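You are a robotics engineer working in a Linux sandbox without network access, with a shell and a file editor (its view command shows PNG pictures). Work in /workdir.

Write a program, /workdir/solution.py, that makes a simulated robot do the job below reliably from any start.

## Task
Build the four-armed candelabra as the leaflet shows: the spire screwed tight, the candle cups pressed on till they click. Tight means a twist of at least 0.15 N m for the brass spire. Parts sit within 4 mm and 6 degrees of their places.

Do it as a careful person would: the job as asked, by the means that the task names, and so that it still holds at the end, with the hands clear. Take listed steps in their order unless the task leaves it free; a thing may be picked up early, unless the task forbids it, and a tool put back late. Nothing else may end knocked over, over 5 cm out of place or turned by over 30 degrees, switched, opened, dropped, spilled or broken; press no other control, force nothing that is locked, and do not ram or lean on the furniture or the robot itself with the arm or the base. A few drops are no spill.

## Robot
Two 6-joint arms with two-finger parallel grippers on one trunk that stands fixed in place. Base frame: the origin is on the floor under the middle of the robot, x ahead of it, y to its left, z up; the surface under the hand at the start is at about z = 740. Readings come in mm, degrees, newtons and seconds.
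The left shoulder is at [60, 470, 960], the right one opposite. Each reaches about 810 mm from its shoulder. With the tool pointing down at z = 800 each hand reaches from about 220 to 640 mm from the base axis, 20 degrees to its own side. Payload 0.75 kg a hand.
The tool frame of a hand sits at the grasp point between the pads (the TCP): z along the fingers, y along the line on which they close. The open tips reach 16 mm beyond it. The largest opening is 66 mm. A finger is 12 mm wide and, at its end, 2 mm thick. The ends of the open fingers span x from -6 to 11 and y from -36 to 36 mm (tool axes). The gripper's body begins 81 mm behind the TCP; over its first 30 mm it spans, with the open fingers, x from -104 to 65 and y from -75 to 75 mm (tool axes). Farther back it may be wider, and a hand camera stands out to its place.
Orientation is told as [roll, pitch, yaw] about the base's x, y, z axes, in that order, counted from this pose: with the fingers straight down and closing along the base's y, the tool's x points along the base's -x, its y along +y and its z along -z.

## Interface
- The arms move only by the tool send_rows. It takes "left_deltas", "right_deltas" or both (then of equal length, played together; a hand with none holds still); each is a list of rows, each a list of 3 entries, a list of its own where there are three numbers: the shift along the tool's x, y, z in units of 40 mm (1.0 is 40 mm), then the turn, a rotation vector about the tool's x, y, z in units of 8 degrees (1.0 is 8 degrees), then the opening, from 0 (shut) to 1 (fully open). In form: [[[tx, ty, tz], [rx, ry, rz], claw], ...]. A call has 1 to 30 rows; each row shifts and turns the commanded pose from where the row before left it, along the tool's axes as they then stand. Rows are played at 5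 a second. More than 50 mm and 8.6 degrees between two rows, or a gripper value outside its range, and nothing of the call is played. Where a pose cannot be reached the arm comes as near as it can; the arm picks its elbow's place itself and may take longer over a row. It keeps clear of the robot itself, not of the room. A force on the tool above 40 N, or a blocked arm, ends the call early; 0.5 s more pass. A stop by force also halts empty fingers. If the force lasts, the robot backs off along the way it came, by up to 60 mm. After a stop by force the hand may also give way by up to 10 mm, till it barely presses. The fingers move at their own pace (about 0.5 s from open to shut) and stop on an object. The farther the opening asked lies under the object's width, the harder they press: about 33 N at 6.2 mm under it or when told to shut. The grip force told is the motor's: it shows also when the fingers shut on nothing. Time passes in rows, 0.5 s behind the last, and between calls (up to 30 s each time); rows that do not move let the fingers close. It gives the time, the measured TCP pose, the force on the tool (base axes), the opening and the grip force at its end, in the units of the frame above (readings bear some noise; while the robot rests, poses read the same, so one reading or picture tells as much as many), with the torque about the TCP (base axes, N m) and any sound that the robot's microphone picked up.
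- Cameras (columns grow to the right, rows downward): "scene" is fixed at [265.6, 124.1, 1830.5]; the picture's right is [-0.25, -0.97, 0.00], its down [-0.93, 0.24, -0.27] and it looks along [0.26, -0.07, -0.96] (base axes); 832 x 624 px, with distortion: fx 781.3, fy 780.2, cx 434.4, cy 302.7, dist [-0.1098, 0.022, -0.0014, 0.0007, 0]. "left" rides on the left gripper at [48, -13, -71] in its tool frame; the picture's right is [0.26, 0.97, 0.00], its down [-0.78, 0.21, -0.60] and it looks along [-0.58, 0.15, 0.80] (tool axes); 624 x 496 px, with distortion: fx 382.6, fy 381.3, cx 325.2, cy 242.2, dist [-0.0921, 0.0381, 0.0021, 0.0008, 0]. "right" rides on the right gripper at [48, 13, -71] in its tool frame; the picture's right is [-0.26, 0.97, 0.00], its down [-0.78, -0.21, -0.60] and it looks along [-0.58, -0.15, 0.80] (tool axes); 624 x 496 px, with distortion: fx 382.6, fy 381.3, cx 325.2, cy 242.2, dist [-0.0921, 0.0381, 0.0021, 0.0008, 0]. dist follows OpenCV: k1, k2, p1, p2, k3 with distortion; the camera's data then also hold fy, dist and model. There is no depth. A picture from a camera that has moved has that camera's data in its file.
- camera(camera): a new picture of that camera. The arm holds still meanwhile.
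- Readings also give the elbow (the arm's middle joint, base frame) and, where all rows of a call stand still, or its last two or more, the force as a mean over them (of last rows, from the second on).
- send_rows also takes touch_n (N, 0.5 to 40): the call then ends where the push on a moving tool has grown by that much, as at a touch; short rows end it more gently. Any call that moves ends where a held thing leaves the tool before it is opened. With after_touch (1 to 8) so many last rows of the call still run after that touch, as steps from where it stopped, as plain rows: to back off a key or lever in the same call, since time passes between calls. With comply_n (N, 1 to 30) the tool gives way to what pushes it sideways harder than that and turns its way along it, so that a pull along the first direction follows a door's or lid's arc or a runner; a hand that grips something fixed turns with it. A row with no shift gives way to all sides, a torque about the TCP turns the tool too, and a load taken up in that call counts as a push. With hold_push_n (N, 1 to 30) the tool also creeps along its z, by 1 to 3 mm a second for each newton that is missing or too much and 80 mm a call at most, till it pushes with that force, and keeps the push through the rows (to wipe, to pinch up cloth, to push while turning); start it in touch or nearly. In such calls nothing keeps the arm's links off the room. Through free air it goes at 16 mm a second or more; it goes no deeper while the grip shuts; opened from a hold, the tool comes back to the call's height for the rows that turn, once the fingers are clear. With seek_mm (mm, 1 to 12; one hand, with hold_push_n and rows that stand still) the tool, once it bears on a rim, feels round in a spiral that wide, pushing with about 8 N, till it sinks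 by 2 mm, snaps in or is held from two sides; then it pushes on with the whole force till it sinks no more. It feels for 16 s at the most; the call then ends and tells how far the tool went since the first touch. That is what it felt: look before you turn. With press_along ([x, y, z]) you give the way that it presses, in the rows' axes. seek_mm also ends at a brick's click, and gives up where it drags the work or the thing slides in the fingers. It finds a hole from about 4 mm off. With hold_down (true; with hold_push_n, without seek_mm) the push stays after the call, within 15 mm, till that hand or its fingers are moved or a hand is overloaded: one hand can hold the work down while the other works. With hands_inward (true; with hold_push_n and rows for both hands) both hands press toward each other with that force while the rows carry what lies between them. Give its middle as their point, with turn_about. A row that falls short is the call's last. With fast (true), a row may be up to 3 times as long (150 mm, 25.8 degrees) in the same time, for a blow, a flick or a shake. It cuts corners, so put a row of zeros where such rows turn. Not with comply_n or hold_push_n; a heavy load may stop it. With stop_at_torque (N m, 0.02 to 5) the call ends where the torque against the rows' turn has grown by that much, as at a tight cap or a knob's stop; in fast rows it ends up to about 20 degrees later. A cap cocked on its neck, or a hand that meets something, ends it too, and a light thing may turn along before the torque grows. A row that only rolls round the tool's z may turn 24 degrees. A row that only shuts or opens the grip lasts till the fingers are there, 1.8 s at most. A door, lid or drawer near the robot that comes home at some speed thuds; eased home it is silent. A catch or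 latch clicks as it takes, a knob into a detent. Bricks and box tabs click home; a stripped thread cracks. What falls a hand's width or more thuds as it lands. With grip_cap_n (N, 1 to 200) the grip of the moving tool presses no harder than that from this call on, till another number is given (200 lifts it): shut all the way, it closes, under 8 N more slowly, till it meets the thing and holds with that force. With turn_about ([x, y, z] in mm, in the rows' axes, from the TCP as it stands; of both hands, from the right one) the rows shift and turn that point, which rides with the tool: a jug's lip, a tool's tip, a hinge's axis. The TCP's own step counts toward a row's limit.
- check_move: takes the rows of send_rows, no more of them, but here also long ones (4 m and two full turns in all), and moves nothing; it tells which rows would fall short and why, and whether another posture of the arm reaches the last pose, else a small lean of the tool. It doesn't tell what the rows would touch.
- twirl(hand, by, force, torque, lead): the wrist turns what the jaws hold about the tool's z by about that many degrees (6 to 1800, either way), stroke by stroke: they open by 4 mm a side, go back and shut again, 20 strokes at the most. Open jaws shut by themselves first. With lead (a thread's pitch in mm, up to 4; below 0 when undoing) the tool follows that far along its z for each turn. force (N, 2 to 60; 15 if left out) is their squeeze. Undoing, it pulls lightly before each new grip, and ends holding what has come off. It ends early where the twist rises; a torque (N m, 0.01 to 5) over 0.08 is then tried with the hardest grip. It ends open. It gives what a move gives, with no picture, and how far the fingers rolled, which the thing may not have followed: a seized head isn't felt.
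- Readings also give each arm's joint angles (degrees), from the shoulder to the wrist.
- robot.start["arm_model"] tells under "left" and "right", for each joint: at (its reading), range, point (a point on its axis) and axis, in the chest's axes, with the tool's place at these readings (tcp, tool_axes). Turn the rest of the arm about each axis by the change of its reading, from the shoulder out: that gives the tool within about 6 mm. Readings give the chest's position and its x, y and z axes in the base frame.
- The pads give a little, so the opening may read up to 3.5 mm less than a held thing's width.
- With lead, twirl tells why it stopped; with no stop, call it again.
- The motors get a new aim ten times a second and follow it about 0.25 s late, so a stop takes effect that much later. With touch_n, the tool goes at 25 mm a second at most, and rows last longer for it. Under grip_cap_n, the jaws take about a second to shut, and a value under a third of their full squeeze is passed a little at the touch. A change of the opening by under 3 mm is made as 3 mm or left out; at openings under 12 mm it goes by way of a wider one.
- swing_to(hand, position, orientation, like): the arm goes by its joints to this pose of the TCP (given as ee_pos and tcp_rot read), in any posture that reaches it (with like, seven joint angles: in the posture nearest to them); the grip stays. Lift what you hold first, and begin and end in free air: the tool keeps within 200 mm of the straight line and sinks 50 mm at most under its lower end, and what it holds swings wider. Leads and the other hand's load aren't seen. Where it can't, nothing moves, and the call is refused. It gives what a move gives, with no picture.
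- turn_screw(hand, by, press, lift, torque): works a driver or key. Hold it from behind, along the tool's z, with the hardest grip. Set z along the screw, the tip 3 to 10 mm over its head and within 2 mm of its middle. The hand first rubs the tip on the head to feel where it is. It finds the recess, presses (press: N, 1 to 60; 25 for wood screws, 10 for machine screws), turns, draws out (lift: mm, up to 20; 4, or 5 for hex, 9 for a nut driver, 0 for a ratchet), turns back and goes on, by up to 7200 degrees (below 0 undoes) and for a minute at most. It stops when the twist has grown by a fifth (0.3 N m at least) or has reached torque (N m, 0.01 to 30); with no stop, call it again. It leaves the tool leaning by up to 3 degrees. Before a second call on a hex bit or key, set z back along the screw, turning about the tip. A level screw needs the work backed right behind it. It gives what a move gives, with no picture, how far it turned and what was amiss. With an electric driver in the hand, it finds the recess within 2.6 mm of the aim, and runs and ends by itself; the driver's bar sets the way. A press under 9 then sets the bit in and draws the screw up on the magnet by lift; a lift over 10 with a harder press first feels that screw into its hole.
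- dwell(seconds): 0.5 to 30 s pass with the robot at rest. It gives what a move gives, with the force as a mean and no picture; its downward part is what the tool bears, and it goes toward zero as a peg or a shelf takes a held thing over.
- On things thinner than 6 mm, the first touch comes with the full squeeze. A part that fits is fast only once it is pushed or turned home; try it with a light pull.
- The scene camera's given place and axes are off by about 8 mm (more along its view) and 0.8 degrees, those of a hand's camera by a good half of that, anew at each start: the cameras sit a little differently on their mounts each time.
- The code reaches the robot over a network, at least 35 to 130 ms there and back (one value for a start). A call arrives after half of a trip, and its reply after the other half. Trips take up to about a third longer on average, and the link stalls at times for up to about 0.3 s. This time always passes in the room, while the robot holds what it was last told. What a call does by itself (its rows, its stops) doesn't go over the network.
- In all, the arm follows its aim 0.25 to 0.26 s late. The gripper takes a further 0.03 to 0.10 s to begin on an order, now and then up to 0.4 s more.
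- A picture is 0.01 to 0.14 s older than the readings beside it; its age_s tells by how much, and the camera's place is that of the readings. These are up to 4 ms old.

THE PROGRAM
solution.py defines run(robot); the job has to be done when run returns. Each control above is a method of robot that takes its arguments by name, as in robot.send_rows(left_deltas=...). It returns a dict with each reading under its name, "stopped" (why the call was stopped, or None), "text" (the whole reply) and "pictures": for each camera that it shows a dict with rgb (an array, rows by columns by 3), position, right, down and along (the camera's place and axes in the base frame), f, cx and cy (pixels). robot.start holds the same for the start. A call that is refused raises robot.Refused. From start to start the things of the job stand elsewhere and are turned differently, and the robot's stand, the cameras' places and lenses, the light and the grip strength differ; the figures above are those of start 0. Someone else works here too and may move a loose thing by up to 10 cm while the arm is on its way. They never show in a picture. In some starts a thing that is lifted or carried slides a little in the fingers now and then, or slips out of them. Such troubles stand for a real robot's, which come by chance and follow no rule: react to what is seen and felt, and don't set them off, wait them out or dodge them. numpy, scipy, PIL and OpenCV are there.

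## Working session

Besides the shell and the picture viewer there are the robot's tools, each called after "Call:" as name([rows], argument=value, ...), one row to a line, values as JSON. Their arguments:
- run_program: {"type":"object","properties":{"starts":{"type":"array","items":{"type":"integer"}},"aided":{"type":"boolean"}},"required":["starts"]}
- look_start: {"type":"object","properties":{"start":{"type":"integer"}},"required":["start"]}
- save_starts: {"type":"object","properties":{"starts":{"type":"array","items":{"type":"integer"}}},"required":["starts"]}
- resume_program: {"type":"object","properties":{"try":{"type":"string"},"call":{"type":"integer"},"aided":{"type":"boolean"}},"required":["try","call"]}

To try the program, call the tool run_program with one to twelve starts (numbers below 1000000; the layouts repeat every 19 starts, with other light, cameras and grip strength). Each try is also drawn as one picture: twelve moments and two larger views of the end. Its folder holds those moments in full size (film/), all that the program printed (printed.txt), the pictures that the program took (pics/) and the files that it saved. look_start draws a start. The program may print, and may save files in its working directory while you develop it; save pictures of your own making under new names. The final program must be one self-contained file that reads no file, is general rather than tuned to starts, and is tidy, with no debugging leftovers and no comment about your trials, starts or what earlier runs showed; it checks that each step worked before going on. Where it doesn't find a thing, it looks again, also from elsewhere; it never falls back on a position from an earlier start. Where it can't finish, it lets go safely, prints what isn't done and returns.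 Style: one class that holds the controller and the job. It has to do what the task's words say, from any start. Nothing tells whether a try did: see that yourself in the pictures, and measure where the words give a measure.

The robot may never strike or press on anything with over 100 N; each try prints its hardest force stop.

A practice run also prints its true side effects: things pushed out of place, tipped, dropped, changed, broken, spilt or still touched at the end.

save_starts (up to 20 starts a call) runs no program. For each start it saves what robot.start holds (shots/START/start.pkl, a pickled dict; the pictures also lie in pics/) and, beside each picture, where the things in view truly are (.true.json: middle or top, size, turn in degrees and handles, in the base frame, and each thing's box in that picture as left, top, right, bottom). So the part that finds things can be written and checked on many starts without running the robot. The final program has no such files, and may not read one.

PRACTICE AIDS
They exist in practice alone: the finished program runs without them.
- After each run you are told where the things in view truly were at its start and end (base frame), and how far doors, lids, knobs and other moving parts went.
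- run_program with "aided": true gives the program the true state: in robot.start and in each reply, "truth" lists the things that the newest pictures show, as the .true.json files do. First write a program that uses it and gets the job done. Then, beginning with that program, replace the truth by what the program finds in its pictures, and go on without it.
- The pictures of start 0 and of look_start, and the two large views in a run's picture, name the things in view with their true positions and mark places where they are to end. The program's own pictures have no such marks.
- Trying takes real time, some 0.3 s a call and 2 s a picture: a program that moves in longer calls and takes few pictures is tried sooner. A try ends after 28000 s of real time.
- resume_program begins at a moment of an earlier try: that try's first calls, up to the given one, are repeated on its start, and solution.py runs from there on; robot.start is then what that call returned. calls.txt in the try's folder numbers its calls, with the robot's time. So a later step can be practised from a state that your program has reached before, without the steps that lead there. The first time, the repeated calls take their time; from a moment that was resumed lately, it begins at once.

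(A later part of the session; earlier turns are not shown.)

View /workdir/view/a.png

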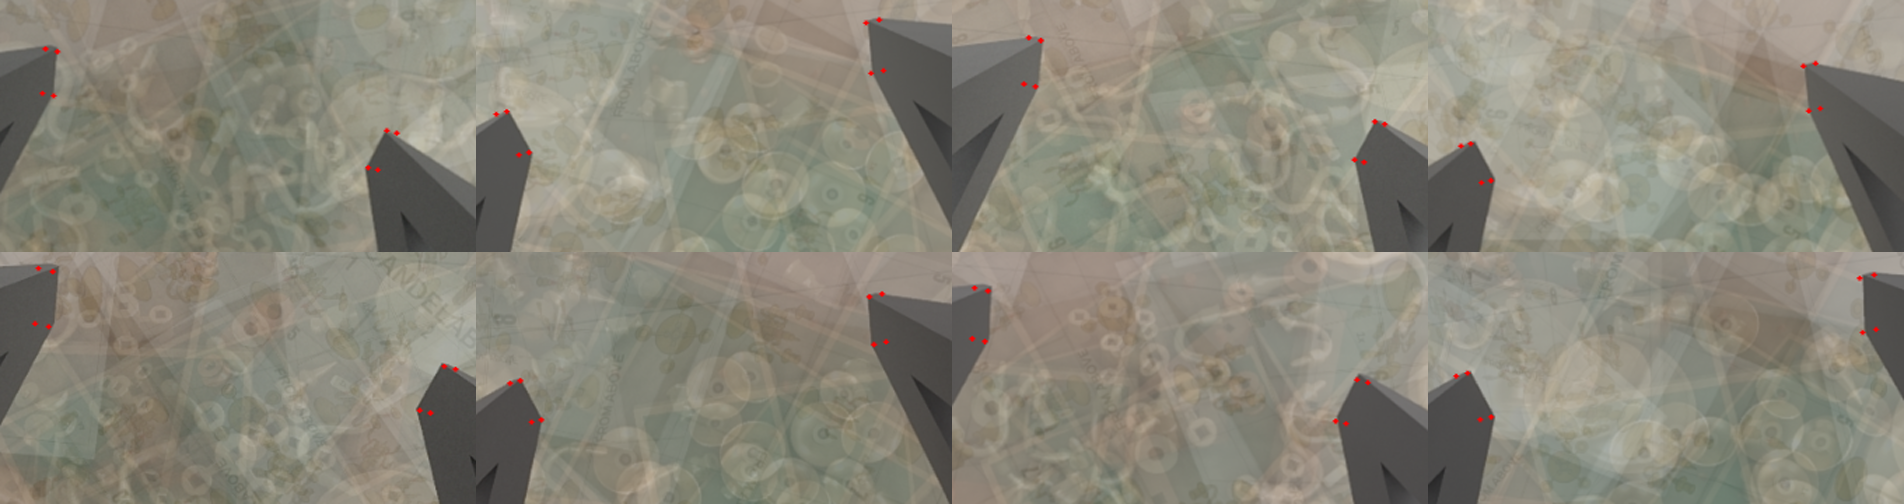

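```bash
cd /workdir && ls -la . src dev surv && wc -l src/*.py && cat src/a_kin.py src/b_cam.py
```

```text
.:
total 92
drwxr-xr-x 11 agent agent  4096 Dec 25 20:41 .
drwxr-xr-x 22 root  root   4096 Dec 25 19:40 ..
drwxr-xr-x  2 agent agent  4096 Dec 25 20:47 __pycache__
drwxr-xr-x  3 agent agent  4096 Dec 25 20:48 dev
drwxr-xr-x  2 agent agent  4096 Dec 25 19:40 pics
drwxr-xr-x 22 agent agent  4096 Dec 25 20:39 runs
drwxr-xr-x 21 agent agent  4096 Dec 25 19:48 shots
-rw-r--r--  1 agent agent 48483 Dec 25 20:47 solution.py
drwxr-xr-x  2 agent agent  4096 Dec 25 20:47 src
drwxr-xr-x  3 agent agent  4096 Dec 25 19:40 start0
drwxr-xr-x  2 agent agent  4096 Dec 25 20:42 surv
drwxr-xr-x  2 agent agent  4096 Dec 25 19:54 view

dev:
total 176
drwxr-xr-x  3 agent agent  4096 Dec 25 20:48 .
drwxr-xr-x 11 agent agent  4096 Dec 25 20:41 ..
drwxr-xr-x  2 agent agent  4096 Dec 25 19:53 __pycache__
-rw-r--r--  1 agent agent   448 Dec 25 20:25 an1.py
-rw-r--r--  1 agent agent  4647 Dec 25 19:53 base.py
-rw-r--r--  1 agent agent   782 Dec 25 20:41 calall.py
-rw-r--r--  1 agent agent  1370 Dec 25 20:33 carve.py
-rw-r--r--  1 agent agent   869 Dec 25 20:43 col.py
-rw-r--r--  1 agent agent   296 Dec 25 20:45 col2.py
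-rw-r--r--  1 agent agent 46764 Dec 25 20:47 core.py
-rw-r--r--  1 agent agent  5120 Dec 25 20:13 design.py
-rw-r--r--  1 agent agent  1448 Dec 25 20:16 exp1.py
-rw-r--r--  1 agent agent  1680 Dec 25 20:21 exp2.py
-rw-r--r--  1 agent agent  1273 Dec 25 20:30 exp3.py
-rw-r--r--  1 agent agent   274 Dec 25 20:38 exp4.py
-rw-r--r--  1 agent agent  2747 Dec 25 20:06 fitkin.py
-rw-r--r--  1 agent agent  1395 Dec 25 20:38 harness.py
-rw-r--r--  1 agent agent  2647 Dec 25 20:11 k2.py
-rw-r--r--  1 agent agent  1093 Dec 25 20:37 m1.py
-rwxr-xr-x  1 agent agent   276 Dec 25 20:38 mk.sh
-rw-r--r--  1 agent agent  1018 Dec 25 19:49 mont.py
-rw-r--r--  1 agent agent   731 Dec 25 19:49 mont2.py
-rw-r--r--  1 agent agent  4983 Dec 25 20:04 sfm.py
-rw-r--r--  1 agent agent  1897 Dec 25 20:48 shapefit.py
-rw-r--r--  1 agent agent   843 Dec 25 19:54 sheet.py
-rw-r--r--  1 agent agent   524 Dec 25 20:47 t1.py
-rw-r--r--  1 agent agent   819 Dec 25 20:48 t2.py
-rw-r--r--  1 agent agent   878 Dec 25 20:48 t3.py
-rw-r--r--  1 agent agent  1152 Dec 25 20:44 top.py
-rw-r--r--  1 agent agent  3986 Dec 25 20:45 u.py

src:
total 68
drwxr-xr-x  2 agent agent  4096 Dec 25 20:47 .
drwxr-xr-x 11 agent agent  4096 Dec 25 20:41 ..
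-rw-r--r--  1 agent agent  5996 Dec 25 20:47 a_kin.py
-rw-r--r--  1 agent agent  6253 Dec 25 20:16 b_cam.py
-rw-r--r--  1 agent agent  4429 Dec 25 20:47 c_shape.py
-rw-r--r--  1 agent agent  2527 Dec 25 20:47 c_sparts.py
-rw-r--r--  1 agent agent 10790 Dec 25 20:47 d_fit.py
-rw-r--r--  1 agent agent  6899 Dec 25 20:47 e_find.py
-rw-r--r--  1 agent agent  9870 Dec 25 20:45 m_ctl.py

surv:
total 179280
drwxr-xr-x  2 agent agent     4096 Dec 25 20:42 .
drwxr-xr-x 11 agent agent     4096 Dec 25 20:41 ..
-rw-r--r--  1 agent agent 18355757 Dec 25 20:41 19.pkl
-rw-r--r--  1 agent agent 18354293 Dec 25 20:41 20.pkl
-rw-r--r--  1 agent agent 18357869 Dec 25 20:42 21.pkl
-rw-r--r--  1 agent agent 18355037 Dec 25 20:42 22.pkl
-rw-r--r--  1 agent agent 18353069 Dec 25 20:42 23.pkl
-rw-r--r--  1 agent agent 18357797 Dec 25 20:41 24.pkl
-rw-r--r--  1 agent agent 18357389 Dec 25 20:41 25.pkl
-rw-r--r--  1 agent agent 18357053 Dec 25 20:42 26.pkl
-rw-r--r--  1 agent agent 18355853 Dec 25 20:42 27.pkl
-rw-r--r--  1 agent agent 18351677 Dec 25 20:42 28.pkl
  163 src/a_kin.py
  110 src/b_cam.py
   90 src/c_shape.py
   37 src/c_sparts.py
  191 src/d_fit.py
  125 src/e_find.py
  190 src/m_ctl.py
  906 total
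"""Builds the four-armed candelabra with two soft arms and three cameras.

The robot first calibrates its joints and cameras from its own pictures. It then finds the
parts by fitting their outlines to the pictures, and assembles them in the leaflet's order.
Lengths are in mm, angles in radians; a pose is a 4 x 4 matrix in the base frame.
"""
from types import SimpleNamespace

import cv2
import numpy as np
from scipy import ndimage, sparse
from scipy.interpolate import CubicSpline
from scipy.spatial import ConvexHull, cKDTree
from scipy.spatial.transform import Rotation

rad = np.radians
HANDS = ("left", "right")
SIDE = {"left": -1, "right": 1}
OTHER = {"left": "right", "right": "left"}
UP = np.array([0.0, 0.0, 1.0])
TABLE = 740.0
OPEN = 66.0

# ---------------------------------------------------------------- poses


def unit(v):
    v = np.asarray(v, float)
    return v / np.maximum(np.linalg.norm(v, axis=-1, keepdims=True), 1e-12)


def norm(v):
    return np.linalg.norm(v, axis=-1)


def turn(axis, angle):
    """Poses that turn about the x (0), y (1) or z (2) axis."""
    angle = np.asarray(angle, float)
    out = np.tile(np.eye(4), angle.shape + (1, 1))
    i, j = (axis + 1) % 3, (axis + 2) % 3
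    out[..., i, i] = out[..., j, j] = np.cos(angle)
    out[..., j, i] = np.sin(angle)
    out[..., i, j] = -np.sin(angle)
    return out


def shift(x, y, z):
    x, y, z = np.broadcast_arrays(x, y, z)
    out = np.tile(np.eye(4), x.shape + (1, 1))
    out[..., :3, 3] = np.stack([x, y, z], -1)
    return out


def pose_of(rotation, place):
    out = shift(*place)
    out[:3, :3] = rotation
    return out


def facing(z, x, place):
    """The pose with this z axis whose x axis is nearest to x."""
    z = unit(z)
    x = unit(x - z * np.dot(x, z))
    return pose_of(np.column_stack([x, np.cross(z, x), z]), place)


def invert(pose):
    out = np.array(pose, float)
    out[..., :3, :3] = np.swapaxes(pose[..., :3, :3], -1, -2)
    out[..., :3, 3] = -np.einsum("...ji,...j->...i", pose[..., :3, :3], pose[..., :3, 3])
    return out


def carry(pose, points):
    return points @ np.swapaxes(pose[..., :3, :3], -1, -2) + pose[..., None, :3, 3]


def nudged(pose, step):
    """The pose shifted by step[:3] and turned about its origin by step[3:], in base axes."""
    return pose_of(Rotation.from_rotvec(step[3:]).as_matrix() @ pose[:3, :3], pose[:3, 3] + step[:3])


def step_between(start, end):
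    spin = Rotation.from_matrix(end[:3, :3] @ start[:3, :3].T).as_rotvec()
    return np.r_[end[:3, 3] - start[:3, 3], spin]


def angle_between(a, b):
    return np.arccos(np.clip(np.sum(unit(a) * unit(b), -1), -1, 1))


# ---------------------------------------------------------------- the arms

UPPER_ARM, ELBOW_CRANK, FOREARM, HAND_LENGTH = 305.9, rad(11.23), 300.0, 199.75
JOINT_MIN = rad([-170, -100, 4, -171, -101, -171])
JOINT_MAX = rad([170, 69.5, 174, 171, 122, 171])
FINGERS_DOWN = np.diag([-1.0, 1.0, -1.0])


def shoulder(hand):
    return np.array([60.0, -470.0 * SIDE[hand], 960.0])


def links(hand, q):
    """Poses of the elbow, the wrist and the tool for joint angles q (..., 6)."""
    q, s = np.asarray(q, float), SIDE[hand]
    crank = shift(UPPER_ARM * np.sin(ELBOW_CRANK), 0, UPPER_ARM * np.cos(ELBOW_CRANK))
    elbow = shift(*shoulder(hand)) @ turn(2, s * q[..., 0]) @ turn(1, q[..., 1]) @ crank
    elbow = elbow @ turn(1, q[..., 2] - np.pi / 2)
    wrist = elbow @ shift(FOREARM, 0, 0) @ turn(0, s * q[..., 3])
    tool = wrist @ turn(1, q[..., 4]) @ turn(0, s * q[..., 5]) @ shift(HAND_LENGTH, 0, 0)
    return elbow, wrist, tool @ turn(1, np.pi / 2)


def forward(hand, q):
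    return links(hand, q)[2]


def inverse(hand, tool, wrist_sign):
    """Joint angles for tool poses, with the wrist bent to one side; NaN beyond the arm's length."""
    s = SIDE[hand]
    w = tool[..., :3, 3] - HAND_LENGTH * tool[..., :3, 2] - shoulder(hand)
    bearing, r, d = np.arctan2(w[..., 1], w[..., 0]), norm(w[..., :2]), norm(w)
    with np.errstate(invalid="ignore"):
        at_shoulder = np.arccos((UPPER_ARM**2 + d**2 - FOREARM**2) / (2 * UPPER_ARM * d))
        at_elbow = np.arccos((UPPER_ARM**2 + FOREARM**2 - d**2) / (2 * UPPER_ARM * FOREARM))
    q2 = np.arctan2(r, w[..., 2]) - at_shoulder - ELBOW_CRANK
    q3 = np.pi - at_elbow + ELBOW_CRANK
    m = turn(1, np.pi / 2 - q2 - q3) @ turn(2, -bearing) @ tool @ turn(1, -np.pi / 2)
    q4 = np.arctan2(wrist_sign * m[..., 1, 0], -wrist_sign * m[..., 2, 0])
    q5 = wrist_sign * np.arccos(np.clip(m[..., 0, 0], -1, 1))
    q6 = np.arctan2(wrist_sign * m[..., 0, 1], wrist_sign * m[..., 0, 2])
    return np.stack([s * bearing, q2, q3, s * q4, q5, s * q6], -1)


def jacobian(hand, q):
    """How the tool's place and turn follow each joint (6 x 6)."""
    tool, moved = forward(hand, q), forward(hand, q + 1e-5 * np.eye(6))
    return np.column_stack([step_between(tool, m) for m in moved]) / 1e-5


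def gravity_torque(hand, q):
    """Rough torque of the arm's own weight on each joint, in N m."""
    def energy(angles):
        elbow, wrist, tool = links(hand, angles)
        gripper = tool[..., 2, 3] - 110 * tool[..., 2, 2] - 8 * tool[..., 2, 0]
        return 9.81e-3 * (0.83 * elbow[..., 2, 3] + 0.48 * wrist[..., 2, 3] + 0.7 * gripper)
    q = np.asarray(q, float)[..., None, :]
    return (energy(q) - energy(q + 1e-4 * np.eye(6))) / 1e-4


def read_pose(reply, hand):
    spin = Rotation.from_euler("xyz", reply[hand + "_tcp_rot"], degrees=True).as_matrix()
    return pose_of(spin @ FINGERS_DOWN, reply[hand + "_ee_pos"])


def read_joints(reply, hand):
    """Motor angles, refined beyond their rounding by the finer reading of the tool's place."""
    q = rad(np.delete(reply[hand + "_joint angles"], 2))
    weight = 1 / np.r_[[0.07] * 3, rad([0.04] * 9)]
    lever = np.vstack([jacobian(hand, q), np.eye(6)])
    miss = np.r_[step_between(forward(hand, q), read_pose(reply, hand)), np.zeros(6)]
    return q + np.linalg.lstsq(lever * weight[:, None], miss * weight, rcond=None)[0]


# ---------------------------------------------------------------- cameras and calibration


def project(view, points):
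    """Pixels and depths of points in the base frame."""
    local = (points - view.pose[:3, 3]) @ view.pose[:3, :3]
    depth = local[..., 2]
    x, y = (np.clip(local[..., i] / np.maximum(depth, 1.0), -1.5, 1.5) for i in (0, 1))
    k1, k2, p1, p2, k3 = view.dist
    r2 = x * x + y * y
    gain = 1 + r2 * (k1 + r2 * (k2 + r2 * k3))
    u = x * gain + 2 * p1 * x * y + p2 * (r2 + 2 * x * x)
    v = y * gain + 2 * p2 * x * y + p1 * (r2 + 2 * y * y)
    return np.stack([u * view.lens[0, 0] + view.lens[0, 2], v * view.lens[1, 1] + view.lens[1, 2]], -1), depth


def undistort(view, pixels):
    pixels = np.asarray(pixels, float).reshape(-1, 1, 2)
    return cv2.undistortPointsIter(pixels, view.lens, view.dist, None, None, (3, 30, 1e-9))[:, 0]


def told_camera_pose(picture):
    return facing(np.array(picture["along"]), np.array(picture["right"]), picture["position"])


def keypoints(view):
    grey = cv2.cvtColor(view.rgb, cv2.COLOR_RGB2GRAY)
    marks, codes = cv2.SIFT_create(1500, contrastThreshold=0.012).detectAndCompute(grey, None)
    pixels = np.array([m.pt for m in marks]) - 0.25
    return pixels, undistort(view, pixels), np.sqrt(codes / codes.sum(1, keepdims=True))


def feature_tracks(views):
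    """Marks seen in several views: view index, track index and ideal image point of each sighting."""
    marks = [keypoints(v) for v in views]
    first = np.cumsum([0] + [len(m[0]) for m in marks])
    pairs = []
    for i, (pixels_a, rays_a, codes_a) in enumerate(marks):
        for j, (pixels_b, rays_b, codes_b) in enumerate(marks[:i]):
            likeness = codes_a @ codes_b.T
            a, b = np.arange(len(codes_a)), likeness.argmax(1)
            mutual, best = likeness.argmax(0)[b] == a, likeness[a, b]
            likeness[a, b] = 0
            keep = mutual & (1 - best < 0.6 * (1 - likeness.max(1))) & (norm(pixels_a - pixels_b[b]) > 3)
            a, b = a[keep], b[keep]
            if len(a) < 16:
                continue
            _, fits = cv2.findEssentialMat(rays_a[a], rays_b[b], np.eye(3), cv2.RANSAC, 0.999, 0.002)
            if fits is not None and fits.sum() >= 14:
                pairs.append(np.c_[a + first[i], b + first[j]][fits[:, 0] > 0])
    pairs = np.concatenate(pairs)
    graph = sparse.coo_matrix((np.ones(len(pairs)), pairs.T), (first[-1],) * 2)
    track = sparse.csgraph.connected_components(graph, directed=False)[1]
    view = np.repeat(np.arange(len(views)), np.diff(first))
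    sightings = np.bincount(track)
    distinct = np.bincount(np.unique(np.c_[track, view], axis=0)[:, 0])
    keep = ((sightings >= 2) & (sightings == distinct))[track]
    rays = np.concatenate([m[1] for m in marks])
    return view[keep], np.unique(track[keep], return_inverse=True)[1], rays[keep]


def adjust_bundle(views, cameras_at, spread):
    """Finds the errors (of this prior spread) under which cameras_at(errors) makes the views agree.

    Returns the errors, their covariance, the marks' places and each view's count of sightings."""
    view, track, rays = feature_tracks(views)
    count, size, focal = len(views), len(spread), np.array([v.lens[0, 0] for v in views])[view]
    errors, jitter = np.zeros(size), np.zeros((count, 6))
    prior = 1 / np.r_[spread, np.tile(np.r_[[0.25] * 3, rad([0.05] * 3)], count)] ** 2
    poses = cameras_at(errors)
    sight = unit(np.einsum("nij,nj->ni", poses[view, :3, :3], np.c_[rays, np.ones(len(rays))]))
    across = np.eye(3) - sight[:, :, None] * sight[:, None]
    normal, pull = np.tile(1e-3 * np.eye(3), (track.max() + 1, 1, 1)), np.tile([0.65, 0, 0.78], (track.max() + 1, 1))
    np.add.at(normal, track, across)
    np.add.at(pull, track, np.einsum("nij,nj->ni", across, poses[view, :3, 3]))
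    places = np.linalg.solve(normal, pull[..., None])[..., 0]
    rows = np.arange(len(view) + 1)
    for sweep in range(36):
        bare = cameras_at(errors)
        if sweep % 6 == 0:
            lever = np.column_stack([np.ravel([step_between(a, b) for a, b in zip(bare, cameras_at(errors + e))])
                                     for e in 1e-5 * np.eye(size)]) / 1e-5
            lever = np.hstack([lever, np.eye(6 * count)])
        poses = np.array([nudged(p, j) for p, j in zip(bare, jitter)])[view]
        offset = places[track] - poses[:, :3, 3]
        local = np.einsum("nji,nj->ni", poses[:, :3, :3], offset)
        depth = np.maximum(local[:, 2:], 30)
        miss = (local[:, :2] / depth - rays) * focal[:, None]
        weight = 1 / (0.35 * np.sqrt(1 + (norm(miss) / max(0.5, 30 * 0.8**sweep)) ** 2))
        slope = np.concatenate([np.tile(np.eye(2), (len(view), 1, 1)), -(local[:, :2] / depth)[..., None]], 2)
        by_place = slope @ np.swapaxes(poses[:, :3, :3], 1, 2) * (focal * weight / depth[:, 0])[:, None, None]
        by_camera = np.concatenate([-by_place, np.cross(by_place, offset[:, None])], 2)
        miss_weighted = (miss * weight[:, None]).ravel()
        cam = sparse.bsr_matrix((by_camera, view, rows), (2 * len(view), 6 * count)).tocsr()
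        mark = sparse.bsr_matrix((by_place, track, rows), (2 * len(view), places.size)).tocsr()
        normal = np.tile(2e-4 * np.eye(3), (len(places), 1, 1))
        np.add.at(normal, track, np.swapaxes(by_place, 1, 2) @ by_place)
        loose = sparse.bsr_matrix((np.linalg.inv(normal), np.arange(len(places)), np.arange(len(places) + 1)))
        tie, mark_pull = cam.T @ mark, mark.T @ miss_weighted
        stiffness = lever.T @ (cam.T @ cam - tie @ loose @ tie.T).toarray() @ lever + np.diag(prior)
        pull = lever.T @ (cam.T @ miss_weighted - tie @ (loose @ mark_pull)) + prior * np.r_[errors, jitter.ravel()]
        step = -np.linalg.solve(stiffness, pull)
        errors, jitter = errors + step[:size], jitter + step[size:].reshape(-1, 6)
        places = places - (loose @ (mark_pull + tie.T @ (lever @ step))).reshape(-1, 3)
    good = norm(miss) < 1
    sure = np.bincount(track[good], minlength=len(places)) >= 3
    return SimpleNamespace(errors=errors, covariance=np.linalg.inv(stiffness)[:size, :size], marks=places[sure],
                           sightings=np.bincount(view[good], minlength=count), jitter=jitter)
```

```bash
cd /workdir && cat src/c_shape.py src/c_sparts.py
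```

```text
# ---------------------------------------------------------------- shapes of the parts

GRAIN = 0.9


def lattice(*axes):
    return np.stack(np.meshgrid(*axes, indexing="ij"), -1).reshape(-1, len(axes))


def skin(rings, square=False, grain=GRAIN):
    """Surface points and normals of rings: centre (3), axis (3), radius, radial and axial normal."""
    count = 4 * (1.7 * rings[:, 6] / grain + 1).astype(int)
    angle = np.concatenate([2 * np.pi * (np.arange(n) + 0.5) / n for n in count])[:, None]
    rings = np.repeat(rings, count, 0)
    spoke = out = np.cos(angle) * np.cross([0, 1, 0], rings[:, 3:6]) + np.sin(angle) * [0, 1, 0]
    if square:
        spoke = spoke / np.abs(spoke).max(1, keepdims=True)
        out = np.trunc(spoke)
    return rings[:, :3] + rings[:, 6:7] * spoke, rings[:, 7:8] * out + rings[:, 8:9] * rings[:, 3:6]


def turned(profile, at=(0, 0, 0), square=False):
    """A round or square solid from its outline (radius, height, radius, ...), from the bottom up."""
    def rings_of(places, normals):
        return np.c_[np.outer(places[:, 1], UP) + at, np.tile(UP, (len(places), 1)), places[:, 0], normals]

    profile = np.reshape(profile, (-1, 2)).astype(float)
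    sides = np.diff(profile, axis=0)
    outward = unit(sides) @ [[0, -1], [1, 0]]
    count = (norm(sides) / GRAIN).astype(int) + 1
    places = np.concatenate([np.linspace(a, a + d, 2 * n + 1)[1::2] for a, d, n in zip(profile, sides, count)])
    rings = rings_of(places, np.repeat(outward, count, 0))
    convex = np.sum(sides[1:] * outward[:-1], 1) < 0
    corners, before = skin(rings_of(profile[1:-1], outward[:-1])[convex], square)
    creases = [np.c_[corners, before, skin(rings_of(profile[1:-1], outward[1:])[convex], square)[1]]]
    walls = rings[rings[:, 7] > 0.2]
    for x, y in [(1, 1), (1, -1), (-1, 1), (-1, -1)] * square:
        faces = [np.outer(walls[:, 7], way) + np.outer(walls[:, 8], UP) for way in ([x, 0, 0], [0, y, 0])]
        creases.append(np.hstack([walls[:, :3] + np.outer(walls[:, 6], [x, y, 0])] + faces))
    return SimpleNamespace(skin=np.hstack(skin(rings, square)), creases=np.vstack(creases),
                           rings=walls[:0] if square else walls)


def tube(path, radius):
    """A bent rod through these (x, z) points."""
    path = np.insert(np.reshape(path, (-1, 2)), 1, 0, axis=1).astype(float)
    along = np.r_[0, np.cumsum(norm(np.diff(path, axis=0)))]
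    curve, marks = CubicSpline(along, path), np.arange(0, along[-1], GRAIN)
    rings = np.c_[curve(marks), unit(curve(marks, 1)), np.tile([radius, 1, 0], (len(marks), 1))]
    return SimpleNamespace(skin=np.hstack(skin(rings)), creases=np.zeros((0, 9)), rings=rings)


def bar(low, high, grain=GRAIN):
    """A box between two corners."""
    points = lattice(*[np.linspace(a, b, int((b - a) / grain) + 2) for a, b in zip(low, high)])
    out = (points == high).astype(float) - (points == low)
    faces = np.abs(out).sum(1)
    edges = out[faces == 2]
    first = edges * (np.abs(edges).cumsum(1) == 1)
    return SimpleNamespace(skin=np.c_[points, unit(out)][faces > 0], rings=np.zeros((0, 9)),
                           creases=np.c_[points[faces == 2], first, edges - first])


def moved(piece, pose):
    def move(table):
        turned_columns = [table[:, i:i + 3] @ pose[:3, :3].T for i in range(3, min(table.shape[1], 9), 3)]
        return np.hstack([carry(pose, table[:, :3])] + turned_columns)
    return SimpleNamespace(skin=move(piece.skin), creases=move(piece.creases),
                           rings=np.c_[move(piece.rings[:, :6]), piece.rings[:, 6:]])


def thinned(points, spacing):
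    return points[np.sort(np.unique(np.floor(points[:, :3] / spacing) @ [1e8, 1e4, 1], return_index=True)[1])]


def solid(pieces, **traits):
    """Joins pieces. The core lies just under the skin and tells what the solid hides."""
    shape = SimpleNamespace(**{key: np.vstack([getattr(p, key) for p in pieces]) for key in ("skin", "creases", "rings")},
                            **traits)
    shape.core = thinned(shape.skin[:, :3] - 1.3 * shape.skin[:, 3:], 0.9).astype(np.float32)
    shape.cloud = thinned(shape.skin, 2.5)
    shape.inner = (shape.cloud[:, :3] - 2 * shape.cloud[:, 3:])[::len(shape.cloud) // 120 + 1]
    low, high = shape.cloud[:, :3].min(0), shape.cloud[:, :3].max(0)
    shape.middle = (low + high) / 2
    shape.reach = norm(shape.cloud[:, :3] - shape.middle).max()
    return shape


SOCKET, PIN = 30.0, 72.0
QUARTERS = turn(2, np.arange(4) * np.pi / 2)
TRAY_HALF, FELT, RIM = np.array([120.0, 360.0]), 12.0, 16.0
RACK = (-26, 150, FELT), (2, 350, 42)
PEGS = [(85, -140 - 60 * i, 3, 12) for i in range(4)] + [(95, 90, 3, 12), (90, 150, 4, 12), (75, 235, 4, 14), (80, 320, 4, 14)] \
    + [(x, y, 6, 15) for x in (-80, 5) for y in (-190, -280)]


def make_tray():
    (x, y), pegs = TRAY_HALF, [turned([r, 0, r, h, 0, h], (x, y, FELT)) for x, y, r, h in PEGS]
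    rims = [bar((x - 5, -y, 0), (x, y, RIM), 2), bar((-x, y - 5, 0), (x, y, RIM), 2)]
    return solid(rims + [moved(rim, QUARTERS[2]) for rim in rims] + pegs + [bar(*RACK, 2)])


def make_shapes():
    def hole(x, z):
        return turned([5.3, z, 3.7, z, 3.7, z - 1], (x, 0, 0), square=True)

    socket = [turned([0, 0, 8.5, 0, 8.5, 27, 0, 27], (SOCKET, 0, 0)), hole(SOCKET, 27), bar((11, -3, 4), (22, 3, 22))]
    return dict(
        foot=solid([turned([0, 0, 63, 0, 63, 4, 58, 9, 45, 15, 28, 20, 15, 23, 14, 29, 0, 29]),
                    turned([3.2, 29, 3.2, 163, 2.4, 170], square=True), turned([2.7, 168, 2.7, 185, 0, 185])], folds=4),
        stem=solid([turned([5, 1, 5, 0, 14.5, 0, 14.5, 2.5, 11, 6, 11, 9, 16, 15, 18.5, 21, 19, 27, 17.5, 35, 13.5, 46,
                            10.3, 55, 10, 59, 13, 63, 13, 66, 5, 66, 5, 65])], folds=0),
        hub=solid([turned([0, 0, 12, 0, 12, 40, 0, 40]), hole(0, 40)]
                  + [moved(piece, quarter) for quarter in QUARTERS for piece in socket], folds=4),
        knop=solid([turned([5, 1, 5, 0, 12, 0, 12, 3, 10, 6, 14, 13, 14.5, 18, 13, 24, 10, 29, 12, 31, 12, 34, 5, 34, 5, 33])],
                   folds=0),
        spire=solid([turned([3.2, 1, 3.2, 0, 12, 0, 12, 13, 7, 19, 10, 26, 9, 29.5, 5, 36, 3.2, 46, 0.8, 58, 0, 58])], folds=0),
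        arm=solid([turned([0, -22, 2.8, -22, 3.5, -20.5, 3.5, 0], square=True),
                   turned([0, 0, 8.5, 0, 8.5, 3, 7.5, 5, 7.5, 20, 5, 25.5, 2, 28, 0, 28]),
                   tube([7, 15, 16, 18, 25, 15.5, 32, 7.5, 36, -1, 42, -10.5, 52, -15, 63, -12, 70, -4, 72, 5], 3.9),
                   turned([4, 5, 7, 9, 7.5, 13, 7, 20, 9.5, 23.5, 9.5, 24, 3.8, 24, 3.8, 42, 1.5, 46, 0, 46], (PIN, 0, 0))],
                  folds=1),
        pan=solid([turned([4.2, 1, 4.2, 0, 10, 0, 18, 3, 24, 8, 24, 9, 18, 5, 8, 3, 8, 10, 4.2, 10, 4.2, 9])], folds=0),
        cup=solid([turned([4, 1, 4, 0, 9.5, 0, 9.5, 4, 8, 7, 10, 11, 13.5, 15, 13.5, 33, 15.5, 36, 15.5, 38, 11.5, 38,
                           11.5, 18, 0, 18])], folds=0))
```

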